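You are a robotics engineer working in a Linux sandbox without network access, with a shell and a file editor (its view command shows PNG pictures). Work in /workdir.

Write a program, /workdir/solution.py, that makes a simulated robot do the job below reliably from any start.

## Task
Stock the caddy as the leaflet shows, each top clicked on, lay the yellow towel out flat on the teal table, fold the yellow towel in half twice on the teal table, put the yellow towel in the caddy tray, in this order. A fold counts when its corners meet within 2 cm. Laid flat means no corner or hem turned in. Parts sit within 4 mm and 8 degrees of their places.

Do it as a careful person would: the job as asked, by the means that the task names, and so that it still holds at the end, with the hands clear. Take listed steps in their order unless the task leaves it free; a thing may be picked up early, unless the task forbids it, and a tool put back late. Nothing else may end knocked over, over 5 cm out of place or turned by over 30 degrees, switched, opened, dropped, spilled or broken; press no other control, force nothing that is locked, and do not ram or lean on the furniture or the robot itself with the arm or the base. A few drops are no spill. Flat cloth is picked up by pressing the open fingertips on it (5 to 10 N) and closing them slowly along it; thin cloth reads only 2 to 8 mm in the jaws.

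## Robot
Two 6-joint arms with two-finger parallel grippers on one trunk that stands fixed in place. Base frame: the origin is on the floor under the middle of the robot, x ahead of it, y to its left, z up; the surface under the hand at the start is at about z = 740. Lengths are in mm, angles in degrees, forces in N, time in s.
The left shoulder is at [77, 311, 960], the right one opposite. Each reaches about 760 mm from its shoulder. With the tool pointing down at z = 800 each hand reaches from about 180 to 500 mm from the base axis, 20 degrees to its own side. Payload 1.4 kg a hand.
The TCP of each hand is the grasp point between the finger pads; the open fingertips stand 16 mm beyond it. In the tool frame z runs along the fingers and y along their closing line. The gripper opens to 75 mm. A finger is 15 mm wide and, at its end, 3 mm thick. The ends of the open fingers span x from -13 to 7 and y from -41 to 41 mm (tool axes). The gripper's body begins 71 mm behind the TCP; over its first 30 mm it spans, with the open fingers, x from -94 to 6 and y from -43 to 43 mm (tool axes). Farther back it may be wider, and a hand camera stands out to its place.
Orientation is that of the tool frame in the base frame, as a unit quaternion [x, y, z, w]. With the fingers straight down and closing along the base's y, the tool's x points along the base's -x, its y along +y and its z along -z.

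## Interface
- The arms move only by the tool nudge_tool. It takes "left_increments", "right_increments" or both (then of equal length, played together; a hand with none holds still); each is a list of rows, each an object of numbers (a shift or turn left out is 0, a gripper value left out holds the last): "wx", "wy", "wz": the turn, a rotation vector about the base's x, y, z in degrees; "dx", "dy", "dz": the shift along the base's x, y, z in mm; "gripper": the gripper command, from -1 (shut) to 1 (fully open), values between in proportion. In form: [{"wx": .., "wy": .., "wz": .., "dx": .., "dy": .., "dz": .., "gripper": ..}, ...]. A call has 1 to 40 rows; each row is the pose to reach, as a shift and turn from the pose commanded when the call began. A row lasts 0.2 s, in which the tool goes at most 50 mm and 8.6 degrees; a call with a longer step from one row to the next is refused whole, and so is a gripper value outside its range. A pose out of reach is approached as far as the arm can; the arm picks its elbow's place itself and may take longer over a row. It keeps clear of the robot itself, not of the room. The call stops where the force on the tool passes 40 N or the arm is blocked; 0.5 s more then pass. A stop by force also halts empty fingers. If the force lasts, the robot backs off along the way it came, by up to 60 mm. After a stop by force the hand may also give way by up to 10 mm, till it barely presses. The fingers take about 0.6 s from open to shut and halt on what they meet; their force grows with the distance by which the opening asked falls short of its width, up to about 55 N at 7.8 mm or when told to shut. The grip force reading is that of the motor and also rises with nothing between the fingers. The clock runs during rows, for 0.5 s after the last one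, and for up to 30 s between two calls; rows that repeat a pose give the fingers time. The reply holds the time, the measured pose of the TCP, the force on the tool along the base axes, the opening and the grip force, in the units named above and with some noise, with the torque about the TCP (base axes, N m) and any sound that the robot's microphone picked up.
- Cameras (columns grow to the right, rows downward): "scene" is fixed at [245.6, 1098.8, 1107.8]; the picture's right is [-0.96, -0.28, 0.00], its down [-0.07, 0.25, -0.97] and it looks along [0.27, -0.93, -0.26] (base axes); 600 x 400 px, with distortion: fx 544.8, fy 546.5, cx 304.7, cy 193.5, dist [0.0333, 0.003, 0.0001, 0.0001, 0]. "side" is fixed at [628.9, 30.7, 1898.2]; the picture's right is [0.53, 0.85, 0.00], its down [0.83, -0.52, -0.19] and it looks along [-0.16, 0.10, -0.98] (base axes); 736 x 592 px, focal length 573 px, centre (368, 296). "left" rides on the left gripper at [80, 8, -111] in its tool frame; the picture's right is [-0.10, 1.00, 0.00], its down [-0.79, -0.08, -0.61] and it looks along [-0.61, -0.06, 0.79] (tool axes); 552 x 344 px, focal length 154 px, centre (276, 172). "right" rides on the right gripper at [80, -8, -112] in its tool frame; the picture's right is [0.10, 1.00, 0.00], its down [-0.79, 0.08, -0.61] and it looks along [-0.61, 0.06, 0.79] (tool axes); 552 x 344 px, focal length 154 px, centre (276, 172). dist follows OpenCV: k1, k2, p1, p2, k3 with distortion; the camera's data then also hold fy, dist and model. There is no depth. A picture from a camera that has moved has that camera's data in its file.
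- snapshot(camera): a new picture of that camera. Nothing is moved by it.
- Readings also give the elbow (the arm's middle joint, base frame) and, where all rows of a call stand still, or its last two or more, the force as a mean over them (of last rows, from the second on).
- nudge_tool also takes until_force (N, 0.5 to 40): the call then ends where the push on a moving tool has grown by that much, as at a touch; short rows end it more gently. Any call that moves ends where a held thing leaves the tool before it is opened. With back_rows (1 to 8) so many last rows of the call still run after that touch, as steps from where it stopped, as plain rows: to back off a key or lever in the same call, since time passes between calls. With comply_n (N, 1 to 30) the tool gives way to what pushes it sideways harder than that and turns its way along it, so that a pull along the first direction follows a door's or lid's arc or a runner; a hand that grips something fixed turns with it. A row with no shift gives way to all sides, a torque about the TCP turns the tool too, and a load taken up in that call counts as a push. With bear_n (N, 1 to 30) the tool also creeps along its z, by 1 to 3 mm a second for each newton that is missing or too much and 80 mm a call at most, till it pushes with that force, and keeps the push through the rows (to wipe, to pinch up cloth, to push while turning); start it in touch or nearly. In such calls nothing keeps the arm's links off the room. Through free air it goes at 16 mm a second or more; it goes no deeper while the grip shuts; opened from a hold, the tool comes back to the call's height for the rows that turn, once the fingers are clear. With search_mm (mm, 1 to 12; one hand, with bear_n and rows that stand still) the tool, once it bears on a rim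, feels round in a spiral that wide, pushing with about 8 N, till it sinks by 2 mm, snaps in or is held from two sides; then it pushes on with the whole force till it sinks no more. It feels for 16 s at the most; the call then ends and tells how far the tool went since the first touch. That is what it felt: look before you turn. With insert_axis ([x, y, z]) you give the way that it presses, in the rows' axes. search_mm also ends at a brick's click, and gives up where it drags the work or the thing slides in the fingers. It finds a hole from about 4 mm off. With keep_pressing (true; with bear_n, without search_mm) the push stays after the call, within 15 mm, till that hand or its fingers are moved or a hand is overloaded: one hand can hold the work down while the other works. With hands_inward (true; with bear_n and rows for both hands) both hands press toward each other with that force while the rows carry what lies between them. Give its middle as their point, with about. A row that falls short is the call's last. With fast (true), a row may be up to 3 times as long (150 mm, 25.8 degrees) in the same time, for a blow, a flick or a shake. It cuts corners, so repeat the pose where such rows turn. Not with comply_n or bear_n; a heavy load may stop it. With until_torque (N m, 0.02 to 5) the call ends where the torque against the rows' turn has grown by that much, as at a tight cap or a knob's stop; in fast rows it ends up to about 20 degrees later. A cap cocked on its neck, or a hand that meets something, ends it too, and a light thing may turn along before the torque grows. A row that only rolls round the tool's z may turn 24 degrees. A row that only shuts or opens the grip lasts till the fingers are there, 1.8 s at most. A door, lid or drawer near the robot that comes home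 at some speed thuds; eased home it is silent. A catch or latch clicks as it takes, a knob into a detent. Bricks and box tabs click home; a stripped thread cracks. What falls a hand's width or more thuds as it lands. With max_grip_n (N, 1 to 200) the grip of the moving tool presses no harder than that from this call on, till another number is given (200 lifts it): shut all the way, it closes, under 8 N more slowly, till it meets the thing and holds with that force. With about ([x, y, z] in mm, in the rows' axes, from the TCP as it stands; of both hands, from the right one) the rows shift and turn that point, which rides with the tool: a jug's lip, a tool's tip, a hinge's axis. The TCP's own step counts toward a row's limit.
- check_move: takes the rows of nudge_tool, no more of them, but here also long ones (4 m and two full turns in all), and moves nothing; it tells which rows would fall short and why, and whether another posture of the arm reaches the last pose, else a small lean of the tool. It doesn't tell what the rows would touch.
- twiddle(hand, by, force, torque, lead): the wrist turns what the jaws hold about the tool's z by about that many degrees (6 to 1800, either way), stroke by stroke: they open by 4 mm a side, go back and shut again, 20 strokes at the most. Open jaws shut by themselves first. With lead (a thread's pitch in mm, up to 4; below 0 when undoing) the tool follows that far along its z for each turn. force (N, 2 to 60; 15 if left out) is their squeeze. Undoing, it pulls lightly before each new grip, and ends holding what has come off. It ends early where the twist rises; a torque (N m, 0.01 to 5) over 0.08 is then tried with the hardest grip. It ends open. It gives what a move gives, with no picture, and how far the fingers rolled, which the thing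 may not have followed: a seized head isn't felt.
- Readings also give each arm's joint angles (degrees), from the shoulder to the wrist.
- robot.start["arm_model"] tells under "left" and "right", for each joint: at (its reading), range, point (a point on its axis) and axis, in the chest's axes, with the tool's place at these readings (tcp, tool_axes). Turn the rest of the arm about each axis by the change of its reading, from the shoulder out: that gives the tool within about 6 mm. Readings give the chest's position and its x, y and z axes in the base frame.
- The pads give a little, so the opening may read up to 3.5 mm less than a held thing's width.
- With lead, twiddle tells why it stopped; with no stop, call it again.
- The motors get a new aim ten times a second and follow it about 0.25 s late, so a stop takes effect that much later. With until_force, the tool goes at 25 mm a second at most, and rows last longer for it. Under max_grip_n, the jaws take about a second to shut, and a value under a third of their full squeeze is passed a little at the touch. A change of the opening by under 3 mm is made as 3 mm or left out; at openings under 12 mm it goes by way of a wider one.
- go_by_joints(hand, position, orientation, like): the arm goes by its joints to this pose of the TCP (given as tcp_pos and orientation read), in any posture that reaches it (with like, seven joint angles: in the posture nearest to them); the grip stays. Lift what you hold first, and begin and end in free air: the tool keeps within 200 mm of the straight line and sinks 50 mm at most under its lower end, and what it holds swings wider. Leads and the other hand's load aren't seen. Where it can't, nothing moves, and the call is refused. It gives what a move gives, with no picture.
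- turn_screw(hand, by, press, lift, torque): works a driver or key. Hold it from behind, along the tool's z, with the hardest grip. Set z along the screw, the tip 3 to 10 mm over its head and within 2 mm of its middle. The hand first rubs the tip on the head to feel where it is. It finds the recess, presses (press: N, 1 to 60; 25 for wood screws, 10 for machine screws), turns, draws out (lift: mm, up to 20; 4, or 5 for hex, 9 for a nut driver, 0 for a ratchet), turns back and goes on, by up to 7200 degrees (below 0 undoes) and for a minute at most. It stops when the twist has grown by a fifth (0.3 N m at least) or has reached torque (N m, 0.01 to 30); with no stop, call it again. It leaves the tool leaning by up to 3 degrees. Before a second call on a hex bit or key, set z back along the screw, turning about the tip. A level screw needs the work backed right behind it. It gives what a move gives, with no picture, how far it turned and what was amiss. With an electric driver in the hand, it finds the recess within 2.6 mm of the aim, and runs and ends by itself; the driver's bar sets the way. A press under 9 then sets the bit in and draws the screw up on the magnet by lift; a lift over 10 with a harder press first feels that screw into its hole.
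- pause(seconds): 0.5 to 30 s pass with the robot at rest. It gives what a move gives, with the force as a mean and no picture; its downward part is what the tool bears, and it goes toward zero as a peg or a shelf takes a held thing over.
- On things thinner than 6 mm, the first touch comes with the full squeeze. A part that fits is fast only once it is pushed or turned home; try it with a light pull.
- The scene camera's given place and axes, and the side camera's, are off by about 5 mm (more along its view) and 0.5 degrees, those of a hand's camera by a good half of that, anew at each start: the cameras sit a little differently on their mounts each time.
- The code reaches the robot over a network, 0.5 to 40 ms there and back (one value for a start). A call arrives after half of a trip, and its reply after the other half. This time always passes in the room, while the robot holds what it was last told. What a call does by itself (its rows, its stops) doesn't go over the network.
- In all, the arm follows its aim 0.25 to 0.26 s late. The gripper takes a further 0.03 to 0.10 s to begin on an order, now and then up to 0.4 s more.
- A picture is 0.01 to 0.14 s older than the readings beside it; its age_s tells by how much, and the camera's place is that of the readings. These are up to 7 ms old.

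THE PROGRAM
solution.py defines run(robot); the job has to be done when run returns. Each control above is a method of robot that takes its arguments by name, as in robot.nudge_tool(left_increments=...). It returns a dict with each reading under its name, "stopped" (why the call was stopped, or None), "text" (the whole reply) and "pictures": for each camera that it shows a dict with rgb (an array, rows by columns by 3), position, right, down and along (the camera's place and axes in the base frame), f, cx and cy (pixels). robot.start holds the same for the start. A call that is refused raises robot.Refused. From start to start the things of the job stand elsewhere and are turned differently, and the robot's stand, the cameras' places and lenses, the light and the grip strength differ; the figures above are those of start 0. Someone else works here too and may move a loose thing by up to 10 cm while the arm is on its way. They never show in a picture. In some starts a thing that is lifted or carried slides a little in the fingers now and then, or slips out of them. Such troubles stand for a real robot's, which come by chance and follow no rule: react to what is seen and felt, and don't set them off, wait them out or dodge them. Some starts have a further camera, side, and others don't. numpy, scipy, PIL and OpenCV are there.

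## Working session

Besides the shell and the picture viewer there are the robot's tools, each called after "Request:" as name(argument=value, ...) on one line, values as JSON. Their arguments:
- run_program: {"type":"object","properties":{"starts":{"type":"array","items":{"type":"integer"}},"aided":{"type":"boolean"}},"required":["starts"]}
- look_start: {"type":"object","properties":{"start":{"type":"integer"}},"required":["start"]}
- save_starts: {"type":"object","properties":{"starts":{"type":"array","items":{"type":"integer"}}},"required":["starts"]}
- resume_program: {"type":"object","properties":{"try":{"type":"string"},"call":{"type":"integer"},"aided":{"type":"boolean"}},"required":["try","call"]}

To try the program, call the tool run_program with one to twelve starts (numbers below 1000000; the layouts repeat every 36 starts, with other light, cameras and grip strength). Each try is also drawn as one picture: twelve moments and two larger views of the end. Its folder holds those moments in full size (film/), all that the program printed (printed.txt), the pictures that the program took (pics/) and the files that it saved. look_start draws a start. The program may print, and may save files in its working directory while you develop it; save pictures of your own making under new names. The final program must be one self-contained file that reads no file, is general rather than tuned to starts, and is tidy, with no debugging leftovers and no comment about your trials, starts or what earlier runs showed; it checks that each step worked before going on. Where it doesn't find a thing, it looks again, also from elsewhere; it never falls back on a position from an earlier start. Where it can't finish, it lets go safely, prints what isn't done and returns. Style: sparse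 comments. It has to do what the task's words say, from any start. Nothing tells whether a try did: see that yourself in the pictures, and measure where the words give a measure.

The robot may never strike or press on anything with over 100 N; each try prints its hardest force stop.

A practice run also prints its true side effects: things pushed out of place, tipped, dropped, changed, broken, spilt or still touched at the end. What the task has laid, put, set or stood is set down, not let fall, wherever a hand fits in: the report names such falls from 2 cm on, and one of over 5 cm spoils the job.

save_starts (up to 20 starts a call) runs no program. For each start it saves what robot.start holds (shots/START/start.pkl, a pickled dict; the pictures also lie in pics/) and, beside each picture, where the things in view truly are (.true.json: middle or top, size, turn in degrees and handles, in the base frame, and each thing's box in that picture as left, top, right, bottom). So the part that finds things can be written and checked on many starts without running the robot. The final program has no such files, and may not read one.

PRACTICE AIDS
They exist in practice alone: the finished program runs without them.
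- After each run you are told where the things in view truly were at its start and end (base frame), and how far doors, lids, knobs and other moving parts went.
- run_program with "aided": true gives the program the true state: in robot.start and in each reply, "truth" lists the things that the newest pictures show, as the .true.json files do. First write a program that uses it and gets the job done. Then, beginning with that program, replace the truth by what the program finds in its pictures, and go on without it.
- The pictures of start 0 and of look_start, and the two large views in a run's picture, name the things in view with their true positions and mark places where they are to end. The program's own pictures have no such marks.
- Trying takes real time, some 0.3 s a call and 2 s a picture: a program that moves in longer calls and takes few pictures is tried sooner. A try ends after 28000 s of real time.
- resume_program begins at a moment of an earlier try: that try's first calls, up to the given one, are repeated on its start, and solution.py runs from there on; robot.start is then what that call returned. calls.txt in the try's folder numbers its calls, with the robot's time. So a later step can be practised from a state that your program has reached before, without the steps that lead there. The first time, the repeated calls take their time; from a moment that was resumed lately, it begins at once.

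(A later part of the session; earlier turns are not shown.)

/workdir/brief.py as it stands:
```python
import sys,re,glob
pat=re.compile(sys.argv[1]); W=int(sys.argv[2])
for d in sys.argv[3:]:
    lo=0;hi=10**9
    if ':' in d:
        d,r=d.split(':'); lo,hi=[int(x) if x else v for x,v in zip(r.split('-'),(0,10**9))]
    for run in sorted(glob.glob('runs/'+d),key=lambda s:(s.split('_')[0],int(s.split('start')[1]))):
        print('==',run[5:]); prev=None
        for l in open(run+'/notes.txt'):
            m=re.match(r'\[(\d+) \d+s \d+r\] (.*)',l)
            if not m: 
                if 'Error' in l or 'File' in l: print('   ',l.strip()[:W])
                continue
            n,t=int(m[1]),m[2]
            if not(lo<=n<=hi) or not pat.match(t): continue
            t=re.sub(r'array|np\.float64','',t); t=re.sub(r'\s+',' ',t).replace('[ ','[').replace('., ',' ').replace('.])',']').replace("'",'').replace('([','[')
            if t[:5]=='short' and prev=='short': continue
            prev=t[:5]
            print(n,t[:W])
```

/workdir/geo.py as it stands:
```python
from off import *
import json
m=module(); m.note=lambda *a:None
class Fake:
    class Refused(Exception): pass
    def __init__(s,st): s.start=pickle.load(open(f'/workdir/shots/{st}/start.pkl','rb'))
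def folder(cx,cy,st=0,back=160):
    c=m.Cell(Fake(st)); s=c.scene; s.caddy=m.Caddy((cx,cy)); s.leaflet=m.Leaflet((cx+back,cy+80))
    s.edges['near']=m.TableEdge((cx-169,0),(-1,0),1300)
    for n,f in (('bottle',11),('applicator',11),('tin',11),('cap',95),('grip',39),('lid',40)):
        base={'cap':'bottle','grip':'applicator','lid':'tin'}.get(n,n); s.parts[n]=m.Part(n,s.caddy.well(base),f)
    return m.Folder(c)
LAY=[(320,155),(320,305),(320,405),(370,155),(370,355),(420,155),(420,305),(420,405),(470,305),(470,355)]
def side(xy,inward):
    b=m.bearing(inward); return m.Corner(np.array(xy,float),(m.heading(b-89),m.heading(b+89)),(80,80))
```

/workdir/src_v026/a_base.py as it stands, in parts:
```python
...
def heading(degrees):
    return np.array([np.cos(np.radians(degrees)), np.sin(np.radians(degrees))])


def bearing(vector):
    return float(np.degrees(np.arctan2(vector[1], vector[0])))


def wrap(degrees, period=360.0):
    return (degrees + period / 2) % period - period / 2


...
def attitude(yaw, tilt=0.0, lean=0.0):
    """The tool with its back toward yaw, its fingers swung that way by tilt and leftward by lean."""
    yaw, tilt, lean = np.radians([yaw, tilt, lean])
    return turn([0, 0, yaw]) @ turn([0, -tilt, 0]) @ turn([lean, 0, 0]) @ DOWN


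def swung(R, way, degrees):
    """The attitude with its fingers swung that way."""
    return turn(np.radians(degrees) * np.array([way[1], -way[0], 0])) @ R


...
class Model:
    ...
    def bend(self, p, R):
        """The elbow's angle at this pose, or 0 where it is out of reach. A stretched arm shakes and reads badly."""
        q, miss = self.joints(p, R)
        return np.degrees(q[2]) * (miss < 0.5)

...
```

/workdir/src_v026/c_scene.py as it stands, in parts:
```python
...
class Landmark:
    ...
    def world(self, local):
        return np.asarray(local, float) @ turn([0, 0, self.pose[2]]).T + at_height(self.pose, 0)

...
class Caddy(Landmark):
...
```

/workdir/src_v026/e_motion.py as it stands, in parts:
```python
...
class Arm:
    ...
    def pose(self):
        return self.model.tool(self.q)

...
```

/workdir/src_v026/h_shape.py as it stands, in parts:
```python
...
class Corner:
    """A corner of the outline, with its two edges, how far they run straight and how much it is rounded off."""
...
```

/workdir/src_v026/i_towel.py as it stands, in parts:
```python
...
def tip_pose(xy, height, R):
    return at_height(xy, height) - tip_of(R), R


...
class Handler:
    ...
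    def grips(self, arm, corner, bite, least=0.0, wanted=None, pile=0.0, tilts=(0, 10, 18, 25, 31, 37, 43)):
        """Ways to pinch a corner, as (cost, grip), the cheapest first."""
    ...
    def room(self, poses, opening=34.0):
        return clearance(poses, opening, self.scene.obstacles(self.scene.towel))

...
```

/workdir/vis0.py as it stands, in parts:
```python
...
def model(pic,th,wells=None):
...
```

View /workdir/v/a.png

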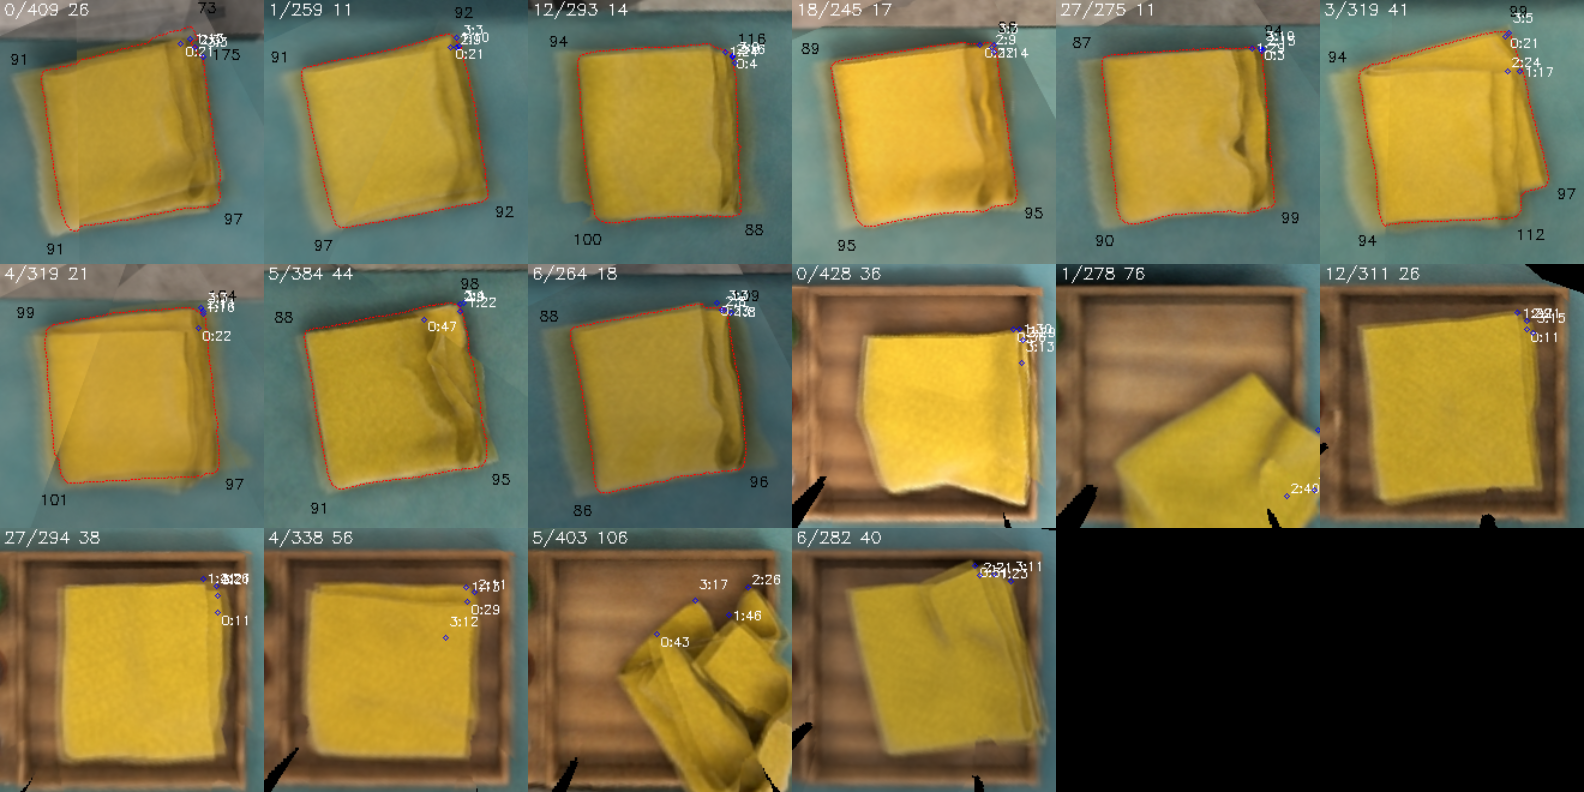

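```bash
cd /workdir && sed -n 1,214p src/a_base.py; cat src/h_shape.py
```

```text
"""Stock the caddy, lay the towel flat, fold it twice and put it in the tray.

The hand cameras first calibrate both arms against the caddy and the table. All places are
in that calibrated frame (mm), with the table's top at z = TABLE.
"""
import copy
import itertools
import re

import cv2
import numpy as np

TABLE = 740.0
TIP = 16.0
OPEN = 75.0
UP = np.array([0.0, 0.0, 1.0])
DOWN = np.diag([-1.0, 1.0, -1.0])
norm = np.linalg.norm


class Failure(Exception):
    pass


def turn(vector):
    return cv2.Rodrigues(np.asarray(vector, float))[0]


def turn_of(rotation):
    return cv2.Rodrigues(np.ascontiguousarray(rotation))[0].ravel()


def unit(vector):
    return vector / (norm(vector, axis=-1, keepdims=True) + 1e-12)


def cross(a, b):
    return a[..., 0] * b[..., 1] - a[..., 1] * b[..., 0]


def heading(degrees):
    return np.array([np.cos(np.radians(degrees)), np.sin(np.radians(degrees))])


def bearing(vector):
    return float(np.degrees(np.arctan2(vector[1], vector[0])))


def wrap(degrees, period=360.0):
    return (degrees + period / 2) % period - period / 2


def at_height(xy, height):
    return np.array([xy[0], xy[1], TABLE + height])


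def attitude(yaw, tilt=0.0, lean=0.0):
    """The tool with its back toward yaw, its fingers swung that way by tilt and leftward by lean."""
    yaw, tilt, lean = np.radians([yaw, tilt, lean])
    return turn([0, 0, yaw]) @ turn([0, -tilt, 0]) @ turn([lean, 0, 0]) @ DOWN


def swung(R, way, degrees):
    """The attitude with its fingers swung that way."""
    return turn(np.radians(degrees) * np.array([way[1], -way[0], 0])) @ R


def rings(profile, count=40):
    angles = np.linspace(0, 2 * np.pi, count, endpoint=False)
    return np.vstack([np.c_[r * np.cos(angles), r * np.sin(angles), np.full(count, z)] for r, z in profile])


def line(a, b, count, margin=0.0):
    return np.asarray(a, float) + np.linspace(margin, 1 - margin, count)[:, None] * np.subtract(b, a)


def hand_points(opening):
    """Points on the fingers, the gripper's body, the wrist and the camera, in the tool frame."""
    points = []
    for z, front, thick in ((16, -8, 3), (7, -15, 5), (-4, -22, 7), (-14, -31, 10), (-24, -40, 14), (-39, -62, 20),
                            (-50, -92, 25), (-66, -92, 25)):
        points += [(x, side * (opening / 2 + y), z) for x in np.linspace(front, 5, 2 + (5 - front) // 14)
                   for y in (0, thick) for side in (-1, 1)]
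    points += [(x, y, z) for x in np.linspace(-94, 6, 7) for y in np.linspace(-45, 45, 6) for z in (-66, -90)]
    points += [(x, y, z) for x in (40, 72, 88, 104) for y in (-20, 0, 20) for z in (-102, -118, -134)]
    return np.vstack([points, rings([(32, -115), (32, -140), (32, -165)], 10) - [44, 0, 0],
                      rings([(50, -180), (50, -220)], 12) - [65, 0, 0]])


class Model:
    """An arm's kinematics, with the errors of its joint readings, its camera mount and its base."""

    JOINTS = [0, 1, 3, 4, 5, 6]
    # Joint offsets, mount shift, mount turn, base shift, base tilt, sag of four joints per N m.
    MEAN = np.r_[np.zeros(16), np.radians([-0.9, 0.04, 0.0, 0.35, 0.6])]
    SPREAD = np.r_[np.radians([0.5, 0.7, 0.7, 3, 3, 3]), 3.5, 3, 3.5, np.radians([0.35] * 3), 12, 4, 4,
                   np.radians([0.25, 0.4, 0.04, 0.04, 0.3, 0.4])]
    PLAY = np.radians([0.1, 0.05, 0.05, 0.07, 0.07, 0.07])
    MASSES = np.array([1.4, 1.0, 0.4, 0.4, 0.9])
    STIFFNESS = np.array([78.0, 78.0, 78.0, 11.0, 10.0, 10.0])

    def __init__(self, start, side):
        told, chest = start["arm_model"][side], np.array(start["chest position"]).round()
        self.zero = np.radians(told["at"])[self.JOINTS]
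        self.limits = np.radians(np.add(told["range"], [3, -3]))[self.JOINTS].T
        self.points = np.array(told["point"])[self.JOINTS] + chest
        self.axes = unit(np.array(told["axis"])[self.JOINTS])
        self.tcp = np.array(told["tcp"]) + chest
        self.frame = turn(turn_of(np.array(told["tool_axes"]).T))
        self.base = self.points[0]
        picture = start["pictures"][side]
        p, R = self.chain(np.radians(start[side + "_joint angles"])[self.JOINTS])[:2]
        self.mount = (picture["position"] - p) @ R
        self.mount_axes = R.T @ turn(turn_of(np.column_stack([picture[k] for k in ("right", "down", "along")])))
        self.errors = self.MEAN.copy()
        self.fingers = None

    def chain(self, q):
        R, t, points, axes = np.eye(3), np.zeros(3), [], []
        for point, axis, angle in zip(self.points, self.axes, q - self.zero):
            points.append(R @ point + t)
            axes.append(R @ axis)
            step = turn(axis * angle)
            t, R = t + R @ (point - step @ point), R @ step
        return R @ self.tcp + t, R @ self.frame, np.array(points), np.array(axes)

    def load(self, q):
        p, R, points, axes = self.chain(q)
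        centres = np.vstack([(points[1:4] + points[2:5]) / 2, points[5], p + R @ [-35, 0, -100]])
        arms = [self.MASSES[j - 1:] @ (centres[j - 1:] - points[j]) for j in range(1, 5)]
        return 9.81e-3 * (np.cross(arms, -UP) * axes[1:5]).sum(1)

    def offsets(self, q):
        return self.errors[:6] + np.r_[0, self.errors[17:] * self.load(q), 0]

    def tool(self, q):
        p, R = self.chain(q + self.offsets(q))[:2]
        tilt = turn([*self.errors[15:17], 0])
        return self.base + self.errors[12:15] + tilt @ (p - self.base), tilt @ R

    def eye(self):
        """The camera's place and axes in the tool frame."""
        return self.mount + self.errors[6:9], turn(self.errors[9:12]) @ self.mount_axes

    def camera(self, q):
        """The camera's pose, and how its shift and turn follow from the errors."""
        (p, R), (shift, axes) = self.tool(q), self.eye()
        place = p + R @ shift
        read, frame, points, spins = self.chain(q + self.errors[:6])
        joints = np.r_[np.cross(spins, read + frame @ shift - points).T, spins.T]
        slope = np.zeros((6, len(self.errors)))
        slope[:, :6], slope[:, 17:] = joints, joints[:, 1:5] * self.load(q)
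        slope[:3, 6:9], slope[3:, 9:12], slope[:3, 12:15] = R, R, np.eye(3)
        slope[:, 15:17] = np.r_[np.cross(np.eye(3)[:2], place - self.base).T, np.eye(3)[:, :2]]
        return place, R @ axes, slope

    def solve(self, p, R, limits, q=None):
        """Joint angles for a pose, and by how much they miss it. At a joint's end the attitude gives way first."""
        if q is None:
            radial, way = bearing(p - self.base), self.axes[0, 2]
            swing = np.degrees(np.arctan2(R[:2, 2] @ heading(radial), -R[2, 2]))
            q = np.radians([way * radial, 50, 90, 50 - swing, 90, way * wrap(radial + 90 - bearing(R[:, 1]))])
        for _ in range(40):
            q = np.clip(q, *limits)
            got, frame, points, axes = self.chain(q)
            miss = np.r_[p - got, 200 * turn_of(R @ frame.T)]
            J = np.r_[np.cross(axes, got - points).T, 200 * axes.T]
            step = np.linalg.solve(J.T @ J + 25 * np.eye(6), J.T @ miss)
            stuck = np.where(step < 0, q <= limits[0], q >= limits[1])
            if stuck.any():
                weights = np.repeat([1, 0.2], 3)
                J = J * weights[:, None] * ~stuck
                step = np.linalg.solve(J.T @ J + 25 * np.eye(6), J.T @ (weights * miss))
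            if norm(step) < 1e-4:
                break
            q = q + step * min(1, 0.4 / np.abs(step).max())
        return np.clip(q, *limits), norm(miss)

    def joints(self, p, R):
        """The joint readings that bring the tool to this pose, and by how much they miss it."""
        tilt = turn([*self.errors[15:17], 0])
        q, miss = self.solve(self.base + tilt.T @ (p - self.base - self.errors[12:15]), tilt.T @ R,
                             self.limits + self.errors[:6])
        return q - self.offsets(q - self.errors[:6]), miss

    def attainable(self, track):
        """The commanded (place, attitude, opening) items, kept within the joints' ranges."""
        q, items = None, []
        for p, R, opening in track:
            q, miss = self.solve(p, R, self.limits, q)
            items.append((p, R, opening) if miss < 0.5 else (*self.chain(q)[:2], opening))
        return items

    def bend(self, p, R):
        """The elbow's angle at this pose, or 0 where it is out of reach. A stretched arm shakes and reads badly."""
        q, miss = self.joints(p, R)
        return np.degrees(q[2]) * (miss < 0.5)

    def reaches(self, p, R, bend=25.0):
        return self.bend(p, R) > bend

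    def body(self, p, R):
        """Points on the hand and on the forearm at this pose."""
        elbow, wrist = self.chain(self.joints(p, R)[0])[2][2:4]
        around = rings([(70, 0), (45, 55), (45, -55)], 8)
        return np.vstack([p + hand_points(50) @ R.T, (line(elbow, wrist, 6)[:, None] + around).reshape(-1, 3)])

    def command(self, p, R, force=None):
        """The pose to ask for, so that the soft joints rest at (p, R) and push with that force."""
        q = self.joints(p, R)[0]
        if force is not None:
            got, _, points, axes = self.chain(q)
            q = q + 1e-3 * np.cross(axes, got - points) @ force / self.STIFFNESS
        return self.chain(q)[:2]


def sharpness(rays):
    """How finely a camera resolves the table at the ends of these rays; 1 from 300 mm straight above."""
    return -300 * rays[..., 2] / (rays ** 2).sum(-1)


class Shape:
    """The towel's outline on the table, pieced together from several views."""

    SIDE = 332.0
    STEP = 2.0

    def __init__(self, views, grid, height=6.5):
        self.grid, points = grid, grid.points(height)
        total, weight, bare = 0.0, 1e-4, 0.0
        for view in views:
            warm = np.clip(0.5 + 2.5 * (np.exp(view.red) - np.exp(view.blue) - 0.1), 0, 1)
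            known = cv2.dilate(np.maximum(view.teal, view.cloth()), disc(1))
            values, seen = view.read(np.dstack([warm * known, known, cv2.erode(view.teal, disc(2))]), points)
            under, sure = view.read(np.dstack([warm * known, known]), grid.points(1))
            trust = seen * sharpness(points - view.p) ** 4
            cloth = np.minimum(values[..., 0], 1 - sure * (under[..., 1] - under[..., 0]))
            total, weight = total + trust * cloth, weight + trust * values[..., 1]
            bare = np.maximum(bare, values[..., 2] * (trust > 0.01))
        self.known = weight > 0.01
        self.cover = blur(total / weight * (1 - bare) * self.known, 0.7)
        count, labels, stats, _ = cv2.connectedComponentsWithStats(np.uint8(self.cover > 0.5))
        self.mask = np.zeros(labels.shape, np.uint8)
        self.area, self.outline = 0.0, np.zeros((0, 2))
        if count > 1:
            contours = cv2.findContours(np.uint8(labels == 1 + np.argmax(stats[1:, 4])), cv2.RETR_EXTERNAL,
                                        cv2.CHAIN_APPROX_NONE)[0]
            cv2.drawContours(self.mask, contours, 0, 1, -1)
            self.area = self.mask.sum() * grid.step ** 2
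        if self.area > 1500:
            self.outline = self.trace(contours[0][:, 0, ::-1] * grid.step + grid.low)

    @property
    def centre(self):
        return self.grid.xy[self.mask > 0].mean(0).astype(float)

    def hidden(self):
        """The points of the outline beyond which nothing was seen."""
        sure = cv2.erode(np.float32(self.known), disc(3), borderValue=0)
        return self.outline[sample(sure, self.grid.cells(self.outline) + 0.5) < 0.5]

    def agrees(self, view, xy):
        """Whether a new view shows the towel round that place as it was."""
        points = self.grid.points(3)[norm(self.grid.xy - xy, axis=2) < 110]
        inside = sample(blur(self.mask, 3), self.grid.cells(points[:, :2]) + 0.5)
        (teal, seen), cloth = view.read(view.teal, points), view.read(view.cloth(), points)[0]
        shares = [(seen * part * wrong).sum() / ((seen * part).sum() + 50)
                  for part, wrong in ((inside > 0.95, teal), (inside < 0.05, cloth))]
        note("agrees", np.array(shares) * 100)  #dev
        return shares[0] < 0.1 and shares[1] < 0.3

    def trace(self, cells):
        """The outline, anticlockwise and evenly spaced."""
        if cv2.contourArea(np.float32(cells), True) < 0:
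            cells = cells[::-1]
        smooth = sum(np.roll(cells, k, 0) for k in range(-2, 3)) / 5
        along = unit(np.roll(smooth, -1, 0) - np.roll(smooth, 1, 0))
        outward = np.c_[along[:, 1], -along[:, 0]]
        offsets = np.arange(-4, 5.1, 0.5)
        cover = sample(self.cover, self.grid.cells(smooth[:, None] + offsets[:, None] * outward[:, None]) + 0.5)
        points = smooth + (offsets[0] - 0.25 + 0.5 * (cover > 0.5).sum(1))[:, None] * outward
        points = np.r_[points, points[:1]]
        length = np.r_[0, np.cumsum(norm(np.diff(points, axis=0), axis=1))]
        stations = np.arange(0, length[-1], self.STEP)
        return np.c_[np.interp(stations, length, points[:, 0]), np.interp(stations, length, points[:, 1])]

    def run(self, index, way, longest=340.0):
        """The line along which the outline leaves a corner, and how far it keeps to a line."""
        points = self.outline[(index + way * np.arange(3, int(longest / self.STEP))) % len(self.outline)]
        centre = points[:14].mean(0)
        along = np.linalg.svd(points[:14] - centre)[2][0]
        along *= np.sign(along @ (points[13] - points[0]))
        count = 14
        while count < len(points):
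            chord = unit(points[count] - points[0])
            if np.abs((points[:count] - points[0]) @ [chord[1], -chord[0]]).max() > 2.5 + 0.05 * count:
                break
            count += 1
        return centre, along, self.STEP * (count + 2)

    def corners(self, widest=140.0):
        """The outline's convex corners, anticlockwise."""
        points, found = self.outline, []
        ahead, behind = (unit(np.roll(points, k, 0) - points) for k in (-10, 10))
        angles = np.degrees(np.arctan2(cross(ahead, behind), (ahead * behind).sum(1))) % 360
        least = np.min([np.roll(angles, k) for k in range(-10, 11)], axis=0)
        for index in np.nonzero((angles <= least) & (angles < widest))[0]:
            (a, onward, first), (b, back, second) = self.run(index, 1), self.run(index, -1)
            meet = a + onward * cross(b - a, back) / max(cross(onward, back), 0.1)
            found.append(Corner(meet if norm(meet - points[index]) < 7 else points[index], (onward, back),
                                (first, second), norm(meet - points[index]), index))
        return found

    def quad(self):
        """The four corners that span most of the outline."""
        quads = itertools.combinations(self.corners(), 4)
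        return max(quads, key=lambda quad: cv2.contourArea(np.float32([c.xy for c in quad])), default=None)

    def measure(self):
        """The quad, its sides' lengths and how far the outline strays from it."""
        quad = self.quad()
        if quad is None:
            return None, np.zeros(4), np.inf
        points = np.array([corner.xy for corner in quad])
        polygon = np.float32(points)
        stray = max(abs(cv2.pointPolygonTest(polygon, tuple(point), True)) for point in self.outline)
        return quad, norm(np.roll(points, -1, 0) - points, axis=1), stray


class Corner:
    """A corner of the outline, with its two edges, how far they run straight and how much it is rounded off."""

    def __init__(self, xy, edges, lengths=(0, 0), blunt=0.0, index=0):
        self.xy, self.edges, self.lengths, self.blunt, self.index = xy, edges, lengths, blunt, index
        self.inward = unit(edges[0] + edges[1])
        self.angle = np.degrees(np.arccos(np.clip(edges[0] @ edges[1], -1, 1)))

    @property
    def bite(self):
        """How deep to pinch it: a clean corner needs little, and then comes out of the jaws without creases."""
        return 29.0 if self.likeness > 0.6 and min(self.lengths) > 70 else 36.0

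    @property
    def likeness(self):
        """How much it looks like one of the towel's own corners, from 0 to 1."""
        return np.exp(-((self.angle - 88) / 28) ** 2) * (0.6 + 0.4 * min(*self.lengths, 150) / 150)
```

```bash
cd /workdir && cat src/f_look.py; head -30 mock.py
```

```text
class Cell:
    """The robot and what it knows: looking, finding things and getting about."""

    # x, y, height, yaw, tilt and lean of the left hand and of the right hand.
    SURVEY = [((310, 300, 250, 0, 0, 0), (320, -290, 250, 0, 0, 0)),
              ((350, 390, 200, -45, 0, 15), (330, -80, 220, 60, 15, 0)),
              ((390, 270, 160, 70, 0, -25), (450, -60, 190, 20, 25, 5)),
              ((320, 190, 160, 25, -8, 10), (290, -130, 170, 105, 0, -15)),
              ((490, 130, 200, -15, 28, 0), (420, -230, 170, -50, -5, 25)),
              ((420, -10, 190, -45, 22, 0), (270, -380, 200, 50, 0, 0)),
              ((270, 130, 180, -95, -5, 10), (500, -300, 220, 30, 25, -15))]

    def __init__(self, robot):
        self.rig = Rig(robot)
        self.left, self.right = self.arms = self.rig.arms
        self.scene = Scene(arm.model for arm in self.arms)

    def other(self, arm):
        return self.right if arm is self.left else self.left

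    def survey(self):
        views = {arm: [View(arm.model, arm.q, arm.width, self.rig.robot.start["pictures"][arm.side])]
                 for arm in self.arms}
        for poses in self.SURVEY:
            self.rig.swing({arm: (at_height(pose, pose[2]), attitude(*pose[3:])) for arm, pose in zip(self.arms, poses)})
            for arm in self.arms:
                views[arm].append(arm.snap())
        scene, every = self.scene, views[self.left] + views[self.right]
        scene.caddy = Caddy.search(views[self.left]) or Caddy.search(every, range(-40, 50, 10))
        if scene.caddy is None:
            raise Failure("the caddy is not in sight")
        rim = scene.caddy.world(rings([(150, 25)]))
        for arm in self.arms:
            fit_fingers(views[arm])
            for view in sorted(views[arm], key=lambda view: -view.sees(rim).sum() / norm(view.p - rim.mean(0))):
                view.place()
                scene.add(view)
            for view in views[arm]:
                view.place()
                view.mask_hand()
            scene.find_table([view for view in every if view.marks])
        scene.leaflet, scene.towel = Leaflet.search(every), Heap.search(every)
        for name in KINDS:
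            self.spot(name, every, self.table_grid())
        for view in every:
            scene.register(view)
        scene.views = [view for view in every if view.marks]
        scene.kept = len(scene.views)
        scene.adjust(3)
        for view in every:
            view.forget()
        self.report("survey")  #dev

    def near_edge(self):
        edge = self.scene.edges.get("near")
        return edge.xy[0] if edge else self.scene.caddy.xy[0] - Caddy.HALF[0]

    def table_grid(self, around=None, reach=170):
        left = self.scene.edges["left"].xy[1] if "left" in self.scene.edges else 650.0
        low, high = np.array([self.near_edge(), -650.0]), np.array([self.near_edge() + 640, min(left, 650)])
        if around is not None:
            low, high = np.maximum(low, around - reach), np.minimum(high, around + reach)
        return Grid(low, high, 3)

    def spot(self, name, views, grid):
        scene = self.scene
        clouds = [cloud for part in scene.parts.values() if part.name != name for cloud in part.clouds()]
        part = Part.search(name, [view.without(clouds) for view in views], grid,
                           scene.obstacles(scene.parts.get(name), scene.towel, Trunk))
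        if part:
            scene.parts[name] = part
        return part

    def look(self, arm):
        view = arm.snap()
        self.take_in(arm, view)
        return view

    def take_in(self, arm, view):
        clear = view.clear.copy()
        if arm.held:
            arm.held.cover(view, view.clear, 0, 3)
        self.scene.add(view)
        view.clear = clear

    def go(self, arm, p, R, opening=None, but=()):
        if norm((self.other(arm).pose()[0] - p)[:2]) < 400 or (self.other(arm).pose()[0][1] - p[1]) * arm.sign > -300:
            self.park(self.other(arm))
        arm.trust_readings()
        return arm.move(*arm.route(p, R, self.scene.obstacles(*but), opening))

    def routes(self, goals):
        """Routes of equal length for the hands, and how near they come to each other."""
        routes = {arm: arm.route(*goal, self.scene.obstacles(), OPEN) for arm, goal in goals.items()}
        count = max(map(len, routes.values()))
        routes = {arm: steps + steps[-1:] * (count - len(steps)) for arm, steps in routes.items()}
        bodies = [[arm.model.body(step.p, step.R) for step in routes[arm]] if arm in routes
                  else [arm.model.body(*arm.pose())] * count for arm in self.arms]
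        return routes, min(map(apart, *bodies))

    def go_together(self, goals):
        routes, room = self.routes(goals)
        if room < 25 + 35 * (len(goals) == 1):
            for arm in self.arms:
                self.park(arm)
            routes = self.routes(goals)[0]
        for arm in goals:
            arm.trust_readings()
        return self.rig.move(routes)

    def park(self, arm):
        p, R = at_height((250, 430 * arm.sign), 200), attitude(20 * arm.sign)
        if norm(arm.pose()[0] - p) > 30:
            arm.trust_readings()
            arm.move(*arm.route(p, R, self.scene.obstacles()))

    def vantage(self, arm, xy, distance, turned=0.0):
        """A free pose from which the arm's camera has the place in sight."""
        yaw = arm.radial(xy) + turned
        for tilt in (0, 10, 20, 30, 40, 50):
            R = attitude(yaw, tilt)
            p = at_height(xy, 0) - distance * R[:, 2]
            p[2] = max(p[2], TABLE + 135)
            if arm.model.reaches(p, R, 48) and clearance([(p, R)], OPEN, self.scene.obstacles()) > 15:
                return p, R
        return None

    def nearest_arm(self, xy):
        return min(self.arms, key=lambda arm: norm(xy - arm.model.base[:2]))

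    def seek(self, name):
        """Looks for a part round the place where it was last seen, and then all over the table."""
        old = self.scene.parts.get(name)
        last = self.scene.caddy.xy - [0, 280] if old is None else old.xy
        views = []
        for shift in ((0, 0), (-90, -110), (110, 100), (110, -110), (-90, 110), (40, -300), (240, 0), (-40, 330)):
            xy = np.maximum(last + shift, [self.near_edge() + 70, -600])
            arm = self.nearest_arm(xy)
            pose = self.vantage(arm, xy, 190)
            if pose:
                self.go(arm, *pose, OPEN)
                views.append(self.look(arm))
                part = self.spot(name, views, self.table_grid()) or self.spot(name, views[-1:], self.table_grid())
                if part:
                    return part
        raise Failure("the %s is not to be found" % name)

    def check_caddy(self, arm, view):
        """Whether the caddy is where it was; if not, finds it again."""
        view = view.without([cloud for part in self.scene.parts.values() for cloud in part.clouds()])
        if arm.held:
            arm.held.cover(view, view.clear, 0, 3)
        hits, count = support(view, Landmark.match(self.scene.caddy, view, 3), 1.5)
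        note("caddy support", hits, count)  #dev
        if count < 12 or hits > 0.35 * count:
            return True
        self.seek_caddy(arm)
        return False

    def recheck_caddy(self, view):
        """Finds the caddy in a view that doesn't show it where it was."""
        if all(mark[0] is not self.scene.caddy for mark in view.marks):
            note("caddy not marked")  #dev
            self.find_caddy([view])

    def find_caddy(self, views):
        scene, old = self.scene, self.scene.caddy
        caddy = Caddy.search(views, np.degrees(old.pose[2]) + np.arange(-30, 31, 3)) if views else None
        if caddy:
            caddy.filled, scene.caddy = old.filled, caddy
            caddy.refine(views)
            for part in scene.parts.values():
                if part.foot > 0:
                    part.pose[:2] = caddy.world(old.local(part.origin))[:2]
        return caddy

    def seek_caddy(self, arm):
        views = []
        for shift, turned in (((-30, -40), 0), ((-60, 60), -25), ((0, -140), 30)):
            pose = self.vantage(arm, self.scene.caddy.xy + shift, 240, turned)
            if pose:
                self.go(arm, *pose)
                views.append(arm.snap())
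        if not self.find_caddy(views):
            raise Failure("the caddy is not to be found")
        for view in views:
            self.take_in(arm, view)

    def withdraw(self):
        """Sets down what a hand still holds, and takes the hands clear."""
        for arm in self.arms:
            if arm.held or arm.asked < 20:
                p, R = arm.pose()
                arm.trust_readings()
                arm.move(Step(*tip_pose(p + tip_of(R), 0, R), pace=5), until_force=12)
                (p, R), arm.held = arm.pose(), None
                arm.move(Step(p, R, min(arm.width + 20, OPEN), rows=4), Step(p + 80 * UP, R, pace=15))
            self.park(arm)
from surveys import *
import time
m=module()
d=pickle.load(open('cache/009_start0.pkl','rb'))
start0=pickle.load(open('shots/0/start.pkl','rb'))
class Mock:
    class Refused(Exception): pass
    def __init__(s,caddy):
        s.start=start0; s.M={k:m.Model(start0,k) for k in ('left','right')}
        s.q={k:np.radians(start0[k+'_joint angles'])[m.Model.JOINTS] for k in s.M}; s.cmd={k:s.M[k].chain(s.q[k])[:2] for k in s.M}
        s.w={k:75. for k in s.M}; s.near=caddy[0]-169; s.poly=None; s.t=0; s.worst=99; s.apart=999
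    def reading(s):
        r={'stopped':None,'text':'','heard':'','time':s.t}
        for k,M in s.M.items():
            r[k+'_joint angles']=list(np.degrees(np.insert(s.q[k],2,0))); r[k+'_tcp_pos']=M.chain(s.q[k])[0]; r[k+'_grip_width']=max(s.w[k],4); r[k+'_contact_force']=[0,0,0]
        return r
    def nudge_tool(s,**a):
        n=0
        for k,M in s.M.items():
            rows=a.get(k+'_increments')
            if not rows: continue
            prev=np.zeros(6); n=len(rows)
            for row in rows:
                v=np.array([row.get(x,0) for x in ('dx','dy','dz','wx','wy','wz')])
                assert m.norm((v-prev)[:3])<=50 and m.norm((v-prev)[3:])<=8.6,(v,prev); prev=v
            p,R=s.cmd[k]; s.cmd[k]=(p+v[:3],m.turn(np.radians(v[3:]))@R); s.w[k]=(row['gripper']+1)*37.5
            e=M.errors; M.errors=e*0; s.q[k],miss=M.joints(*s.cmd[k]); M.errors=e
            if miss>2: print('MISS',k,miss,s.cmd[k][0])
        s.t+=n*.2+.5; m.DEV['time']=s.t; m.DEV['n']+=1
        s.apart=min(s.apart,m.apart(*[s.M[k].body(*s.M[k].tool(s.q[k])) for k in s.M]))
```

```bash
cd /workdir && cat > t50.py <<'E'
from geo import *
def corner(xy,inward):
    b=m.bearing(inward); return m.Corner(np.array(xy,float),(m.heading(b-45),m.heading(b+45)),(160,160))
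f=folder(420,305); L=f.left
print('pinch')
for xy in [(270,-142),(290,-142),(310,-142),(330,-142),(350,-142),(310,-170),(310,-110)]:
  for rot in (0,-12,12):
    c=corner(xy,m.heading(-45+rot)); o=f.grips(L,c,50,0.96,pile=12,tilts=(0,10,-10,20,30))
    out=[]
    for cost,g in o[:2]:
        lift=[m.tip_pose(g.anchor+s*-c.inward,h,g.attitude(l)) for s,h,l in ((0,14,39),(-10,70,40),(-15,150,35),(20,215,30))]
        out.append((round(cost),int(g.yaw),g.tilt,int(L.model.bend(*g.pose())),[int(L.model.bend(*p)) for p in lift],round(f.room(lift,12))))
    print(xy,rot,out)
print('tray')
ST=((-111,275,0),(-111,205,0),(-54,195,12),(6,160,25),(42,115,36),(62,62,42),(71,22,42))
for cx,cy in LAY:
    f=folder(cx,cy); L=f.left; cad=f.scene.caddy; tray=cad.world(m.Caddy.TRAY)[:2]; res=[]
    for d in (135,45,-45,-135):
        for flip in (90,-90):
            for tilt in (-10,0,10,20):
                R=m.attitude(d+flip,tilt); way=m.heading(d)
                P=[m.tip_pose(tray+s*way,h,m.swung(R,-way,l)) for s,h,l in ST]
                b=[L.model.bend(*p) for p in P]
                if min(b)>20: res.append((d,int(m.wrap(d+flip)),tilt,int(min(b)),int(max(b)),round(f.room(P,12))))
    print((cx,cy),[r for r in res if r[-1]>0])
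E
python3 t50.py
```

```text
pinch
(270, -142) 0 [(6, -119, 0, 59, [87, 84, 68, 60], -10), (10, 30, -10, 76, [104, 101, 86, 80], 15)]
(270, -142) -12 [(9, 18, -10, 67, [97, 94, 79, 73], 22), (11, 33, -10, 78, [105, 102, 88, 82], 10)]
(270, -142) 12 [(3, -107, 0, 52, [78, 74, 57, 47], -10), (6, -122, 0, 62, [90, 88, 72, 62], -10)]
(290, -142) 0 [(2, -120, 0, 55, [85, 82, 65, 57], -2), (4, -135, 0, 65, [95, 92, 76, 68], 0)]
(290, -142) -12 [(4, 17, 0, 68, [98, 95, 79, 73], 24), (4, -132, 0, 62, [93, 90, 73, 66], -5)]
(290, -142) 12 [(2, -123, 0, 59, [89, 86, 70, 60], 0), (3, -138, 0, 67, [97, 95, 80, 70], 4)]
(310, -142) 0 [(3, -135, 0, 60, [93, 90, 73, 65], 17), (3, -120, 0, 50, [83, 80, 62, 54], 18)]
(310, -142) -12 [(3, -132, 0, 58, [91, 87, 70, 63], 13), (3, 17, 0, 62, [94, 91, 75, 68], 40)]
(310, -142) 12 [(2, -123, 0, 54, [86, 83, 67, 57], 20), (3, -138, 0, 63, [95, 92, 77, 67], 20)]
(330, -142) 0 [(3, -135, 0, 56, [90, 87, 70, 62], 25), (4, 29, 0, 61, [95, 92, 75, 68], 40)]
(330, -142) -12 [(3, -132, 0, 53, [88, 85, 67, 60], 25), (3, 17, 0, 55, [90, 86, 69, 62], 40)]
(330, -142) 12 [(3, -138, 0, 58, [92, 90, 73, 64], 27), (5, -123, 0, 48, [84, 81, 63, 53], 25)]
(350, -142) 0 [(3, 30, 0, 54, [91, 87, 70, 63], 40), (4, -150, 0, 58, [93, 90, 73, 65], 40)]
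(350, -142) -12 [(4, 33, 0, 56, [92, 88, 71, 64], 40), (4, -147, 0, 56, [92, 89, 72, 64], 40)]
(350, -142) 12 [(3, -138, 0, 53, [89, 86, 69, 60], 40), (4, 42, 0, 60, [94, 91, 75, 67], 40)]
(310, -170) 0 [(4, -150, 0, 53, [90, 87, 70, 62], 24), (4, 29, 0, 55, [91, 88, 71, 63], 40)]
(310, -170) -12 [(4, 32, 0, 56, [92, 89, 72, 64], 37), (4, -147, 0, 51, [89, 85, 68, 60], 18)]
(310, -170) 12 [(6, -138, 0, 47, [86, 83, 65, 54], 20), (7, -123, 10, 51, [86, 82, 65, 55], 28)]
(310, -110) 0 [(2, -119, 0, 67, [94, 91, 76, 68], 18), (3, -134, 0, 75, [103, 100, 85, 77], 17)]
(310, -110) -12 [(3, -131, 0, 73, [101, 98, 82, 76], 13), (3, 17, 0, 74, [102, 99, 84, 77], 40)]
(310, -110) 12 [(2, -107, 0, 61, [86, 83, 67, 59], 21), (3, -122, 0, 70, [97, 94, 79, 71], 20)]
tray
(320, 155) [(45, -45, 20, 93, 118, 8)]
(320, 305) []
(320, 405) []
(370, 155) [(45, -45, 20, 74, 111, 8), (-135, -45, 20, 66, 137, 4)]
(370, 355) [(135, 45, 20, 66, 141, 5)]
(420, 155) [(45, -45, 20, 46, 102, 8), (-135, -45, 20, 43, 131, 4)]
(420, 305) []
(420, 405) [(135, 45, 20, 41, 124, 8)]
(470, 305) []
(470, 355) []
```

```bash
cd /workdir && cat > t51.py <<'E'
from geo import *
for lean,hend in ((30,24),(20,24)):
  ST=((-111,275,0),(-111,205,0),(-54,195,.3),(6,160,.6),(42,115,.85),(62,62,1),(71,hend,1))
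  print('lean',lean)
  for cx,cy in LAY:
    f=folder(cx,cy); L=f.left; cad=f.scene.caddy; tray=cad.world(m.Caddy.TRAY)[:2]; res=[]
    for d in (135,45,-45,-135):
        for flip in (90,-90):
            best=None
            for tilt in (0,10,20):
                R=m.attitude(d+flip,tilt); way=m.heading(d)
                P=[m.tip_pose(tray+s*way,h,m.swung(R,-way,l*lean)) for s,h,l in ST]
                b=[L.model.bend(*p) for p in P]
                if min(b)>28 and f.room(P,12)>3: res.append('%d/%d/t%d b%d r%d'%(d,int(m.wrap(d+flip)),tilt,int(min(b)),round(f.room(P,12)))); break
    print((cx,cy),res)
E
python3 t51.py; grep -n "def gap" -B3 -A14 src/c_scene.py | sed -n 1,60p
```

```text
lean 30
(320, 155) ['45/-45/t10 b92 r12']
(320, 305) ['45/-45/t10 b82 r12']
(320, 405) ['45/-45/t20 b63 r12']
(370, 155) ['45/-45/t10 b77 r12', '-135/-45/t20 b66 r12']
(370, 355) ['135/45/t20 b66 r12', '45/-45/t20 b57 r12']
(420, 155) ['45/-45/t10 b51 r12', '-135/-45/t20 b43 r12']
(420, 305) []
(420, 405) ['135/45/t20 b41 r12']
(470, 305) []
(470, 355) []
lean 20
(320, 155) ['45/-45/t10 b92 r13', '-45/45/t10 b84 r12']
(320, 305) ['45/-45/t10 b95 r13', '-45/45/t10 b100 r12']
(320, 405) ['45/-45/t20 b81 r13', '-45/45/t10 b87 r12']
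(370, 155) ['45/-45/t10 b83 r13', '-45/45/t10 b66 r12', '-135/-45/t20 b66 r13']
(370, 355) ['135/45/t20 b66 r13', '45/-45/t10 b70 r13', '-45/45/t10 b86 r12']
(420, 155) ['45/-45/t10 b67 r13', '-135/-45/t20 b43 r13']
(420, 305) ['45/-45/t10 b55 r13', '-45/45/t10 b65 r12']
(420, 405) ['135/45/t20 b41 r13', '-45/45/t10 b65 r12']
(470, 305) ['45/-45/t20 b32 r13']
(470, 355) ['-45/45/t10 b31 r12']
85-    def accepts(self, view, inside):
86-        return sample(view.wood, inside) > 0.5
87-
88:    def gap(self, points):
89-        local = self.local(points)
90-        block = (np.abs(local) - [*self.HALF, self.BLOCK + 1]).max(-1)
91-        aside = np.abs(local - self.TRAY)[..., :2].max(-1)
92-        solid = np.minimum(block, np.maximum(aside - 113, local[..., 2] - self.WALL - 1.5))
93-        return np.maximum(solid, np.minimum(102 - aside, local[..., 2] - self.FLOOR))
94-
95-    def match(self, view, span):
96-        matches = [super().match(view, span)]
97-        for name, (_, _, radius) in self.WELLS.items():
98-            if span <= 3 and name not in self.filled and norm(self.well(name) - view.p) < 420:
99-                rim = rings([(radius, 0)], 24)
100-                rim = rim[view.sees(rim + self.well(name))]
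101-                at, normals = view.across(rim + self.well(name), np.cross(UP, rim) / radius)
102-                found, size = find_edges(view.rgb, at, normals, span, np.full(3, 1 / 3))
```

```bash
cd /workdir && cat > t51.py <<'E'
from geo import *
def corner(xy,inward):
    b=m.bearing(inward); return m.Corner(np.array(xy,float),(m.heading(b-45),m.heading(b+45)),(160,160))
f=folder(420,305); L=f.left
for xy in [(260,-142),(285,-142),(310,-142),(340,-142),(310,-175)]:
  for rot in (-10,10):
    c=corner(xy,m.heading(-45+rot)); o=f.grips(L,c,50,0.96,pile=12,tilts=(20,))
    out=[]
    for cost,g in o[:3]:
        lift=[m.tip_pose(g.anchor+s*-c.inward,h,g.attitude(l)) for s,h,l in ((0,14,39),(-15,70,35),(-40,150,25),(-70,215,20),(-70,275,20))]
        out.append('c%d y%d b%d %s r%d'%(cost,g.yaw,L.model.bend(*g.pose()),[int(L.model.bend(*p)) for p in lift],f.room(lift,12)))
    print(xy,rot,out)
ST=((-111,275,0),(-111,205,0),(-54,195,.3),(6,160,.6),(42,115,.85),(62,62,1),(71,24,1))
for cx,cy in LAY:
    f=folder(cx,cy); L=f.left; cad=f.scene.caddy; tray=cad.world(m.Caddy.TRAY)[:2]; res=[]
    for d in (135,45,-45,-135):
        for flip in (90,-90):
            best=[]
            for l0 in (-15,0,15,30):
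              for l1 in (35,25):
                R=m.attitude(d+flip,20); way=m.heading(d)
                P=[m.tip_pose(tray+s*way,h,m.swung(R,-way,l0+l*(l1-l0))) for s,h,l in ST]
                b=[L.model.bend(*p) for p in P]
                if min(b)>28 and f.room(P,12)>3: best.append((min(min(b),50)+l1/5-abs(l0-15)/20,'%d/%d l%d-%d b%d r%d'%(d,int(m.wrap(d+flip)),l0,l1,int(min(b)),round(f.room(P,12)))))
            if best: res.append(max(best)[1])
    print((cx,cy),res)
E
python3 t51.py
```

```text
(260, -142) -10 ['c6 y-160 b76 [106, 95, 56, 0, 0] r33', 'c8 y-145 b81 [109, 98, 63, 0, 0] r20']
(260, -142) 10 ['c4 y-110 b85 [104, 95, 66, 0, 0] r0', 'c6 y-125 b85 [108, 99, 68, 0, 0] r10', 'c7 y-140 b83 [110, 100, 66, 0, 0] r17']
(285, -142) -10 ['c2 y-129 b79 [105, 95, 59, 0, 0] r22', 'c3 y-144 b76 [105, 94, 56, 0, 0] r37', 'c3 y-159 b70 [102, 90, 48, 0, 0] r37']
(285, -142) 10 ['c1 y-109 b81 [101, 92, 61, 0, 0] r10', 'c2 y-124 b80 [105, 96, 62, 0, 0] r21', 'c3 y-139 b78 [106, 96, 60, 0, 0] r36']
(310, -142) -10 ['c2 y-130 b74 [102, 91, 52, 0, 0] r37', 'c3 y-145 b70 [101, 90, 47, 0, 0] r37', 'c3 y-160 b64 [97, 85, 36, 0, 0] r37']
(310, -142) 10 ['c1 y-110 b76 [98, 89, 54, 0, 0] r28', 'c2 y-125 b75 [102, 92, 55, 0, 0] r37', 'c3 y-140 b72 [102, 91, 52, 0, 0] r37']
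(340, -142) -10 ['c2 y-129 b66 [97, 85, 39, 0, 0] r37', 'c3 y20 b64 [97, 85, 38, 0, 0] r37', 'c3 y-144 b61 [96, 84, 31, 0, 0] r37']
(340, -142) 10 ['c2 y-109 b69 [94, 83, 43, 0, 0] r37', 'c2 y-124 b67 [97, 86, 44, 0, 0] r37', 'c3 y-139 b63 [97, 85, 38, 0, 0] r37']
(310, -175) -10 ['c2 y-130 b60 [92, 80, 23, 0, 0] r37', 'c3 y-145 b55 [92, 79, 0, 0, 0] r37', 'c7 y-160 b47 [88, 74, 0, 0, 0] r37']
(310, -175) 10 ['c1 y-110 b62 [88, 77, 29, 0, 0] r28', 'c2 y-125 b61 [92, 81, 33, 0, 0] r37', 'c3 y-140 b58 [93, 81, 27, 0, 0] r37']
(320, 155) ['45/-45 l15-35 b100 r11']
(320, 305) ['45/-45 l0-35 b81 r11']
(320, 405) ['45/-45 l0-25 b73 r12']
(370, 155) ['135/45 l15-35 b70 r11', '45/-45 l15-35 b83 r11', '-135/-45 l15-35 b83 r11']
(370, 355) ['135/45 l15-35 b83 r11', '45/-45 l0-25 b67 r12', '-135/-45 l15-35 b74 r11']
(420, 155) ['135/45 l15-35 b52 r11', '45/-45 l15-35 b60 r11', '-135/-45 l15-35 b67 r11']
(420, 305) ['135/45 l15-35 b68 r11', '45/-45 l15-25 b55 r12', '-135/-45 l15-35 b63 r11']
(420, 405) ['135/45 l15-35 b65 r11', '-135/-45 l30-35 b78 r11']
(470, 305) ['135/45 l30-35 b74 r11', '-135/-45 l30-35 b72 r11']
(470, 355) ['135/45 l30-35 b71 r11', '-135/-45 l30-35 b68 r11']
```

```bash
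cd /workdir && python3 brief.py 'shape|take|reloc|drawn|bends|over|short|stopp' 200 026_start3:296-320 026_start5:365-385 026_start4:297-320
```

```text
== 026_start3
297 shape (275 70 21) (269 -244 10) (272 -255 6) (273 73 4) open 0.51 top 21.00 area 0.52 SPREAD 328.00
300 take right yaw -1 tilt 10 al 1.00 bite 44 [326.3 -259.8] moved [3.9 2.5] angle 178 true 2 at [-57.8 2.8 6. ]
304 taken [(right, 6.6, [331 -215 12])] (275 64 21) (285 -237 37) (291 -245 34) (272 66 4)
308 relocated [[-37.9 -17.8]
309 drawn [(right, 6.6, [360 -432 11])] (237 -165 21) (319 -461 35) (324 -466 32) (234 -162 5)
309 bends [119, 125, 122, 120, 113, 100, 97] 25.14 bite 41.99 goal [330.3 -141.9] end [333.2 -169.8] swing 5.23 twist 2.63
312 over [(right, 6.6, [332 -173 15])] (236 -164 21) (280 -149 20) (280 -161 37) (233 -160 5)
319 shape (237 -160 21) (274 -145 17) (273 -158 24) (234 -157 5) open 0.29 top 30.00 area 0.28 SPREAD 41.76
== 026_start5
365 shape (254 -254 3) (244 -247 8) (241 70 12) (247 70 6) open 0.50 top 23.00 area 0.50 SPREAD 324.26
368 take right yaw -1 tilt 10 al 1.00 bite 44 [299.3 -252. ] moved [2.8 -1.5] angle 178 true 0 at [-48.1 -0.5 3. ]
372 taken [(right, 7.2, [302 -212 12])] (270 -241 3) (253 -237 15) (239 64 12) (246 64 6)
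376 relocated [[-7.8 -8.3]
377 drawn [(right, 7.2, [336 -423 11])] (305 -453 3) (288 -450 15) (236 -149 12) (243 -148 6)
377 bends [122, 128, 126, 125, 118, 106, 103] -0.80 bite 36.86 goal [291. -138.3] end [295. -163.4] swing 5.28 twist 7.52
380 over [(right, 7.0, [294 -167 17])] (263 -194 35) (245 -181 41) (234 -140 11) (240 -139 5)
384 shape (248 -174 47) (231 -133 22) (232 -137 9) (239 -137 4) open 0.26 top 47.00 area 0.26 SPREAD 44.38
== 026_start4
297 shape (328 -282 5) (307 -275 9) (315 44 16) (317 46 3) open 0.51 top 25.00 area 0.53 SPREAD 328.18
300 take right yaw -2 tilt 10 al 1.00 bite 44 [364.7 -284.8] moved [4. 1.7] angle 177 true 0 at [-41.1 0.7 5. ]
304 taken [(right, 7.6, [370 -241 11])] (351 -266 3) (322 -272 18) (315 42 16) (316 43 3)
308 relocated [[1.5 -0.4]
309 drawn [(right, 7.6, [396 -427 11])] (378 -453 3) (350 -460 15) (311 -146 16) (312 -144 3)
309 bends [106, 112, 110, 108, 101, 89, 86] 25.14 bite 43.05 goal [369. -140.6] end [371.6 -169. ] swing 4.63 twist 5.13
312 over [(right, 6.8, [373 -174 19])] (356 -182 44) (322 -175 52) (310 -136 17) (311 -134 3)
319 shape (326 -136 22) (305 -133 16) (309 -131 11) (311 -131 3) open 0.27 top 39.00 area 0.26 SPREAD 21.21
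```

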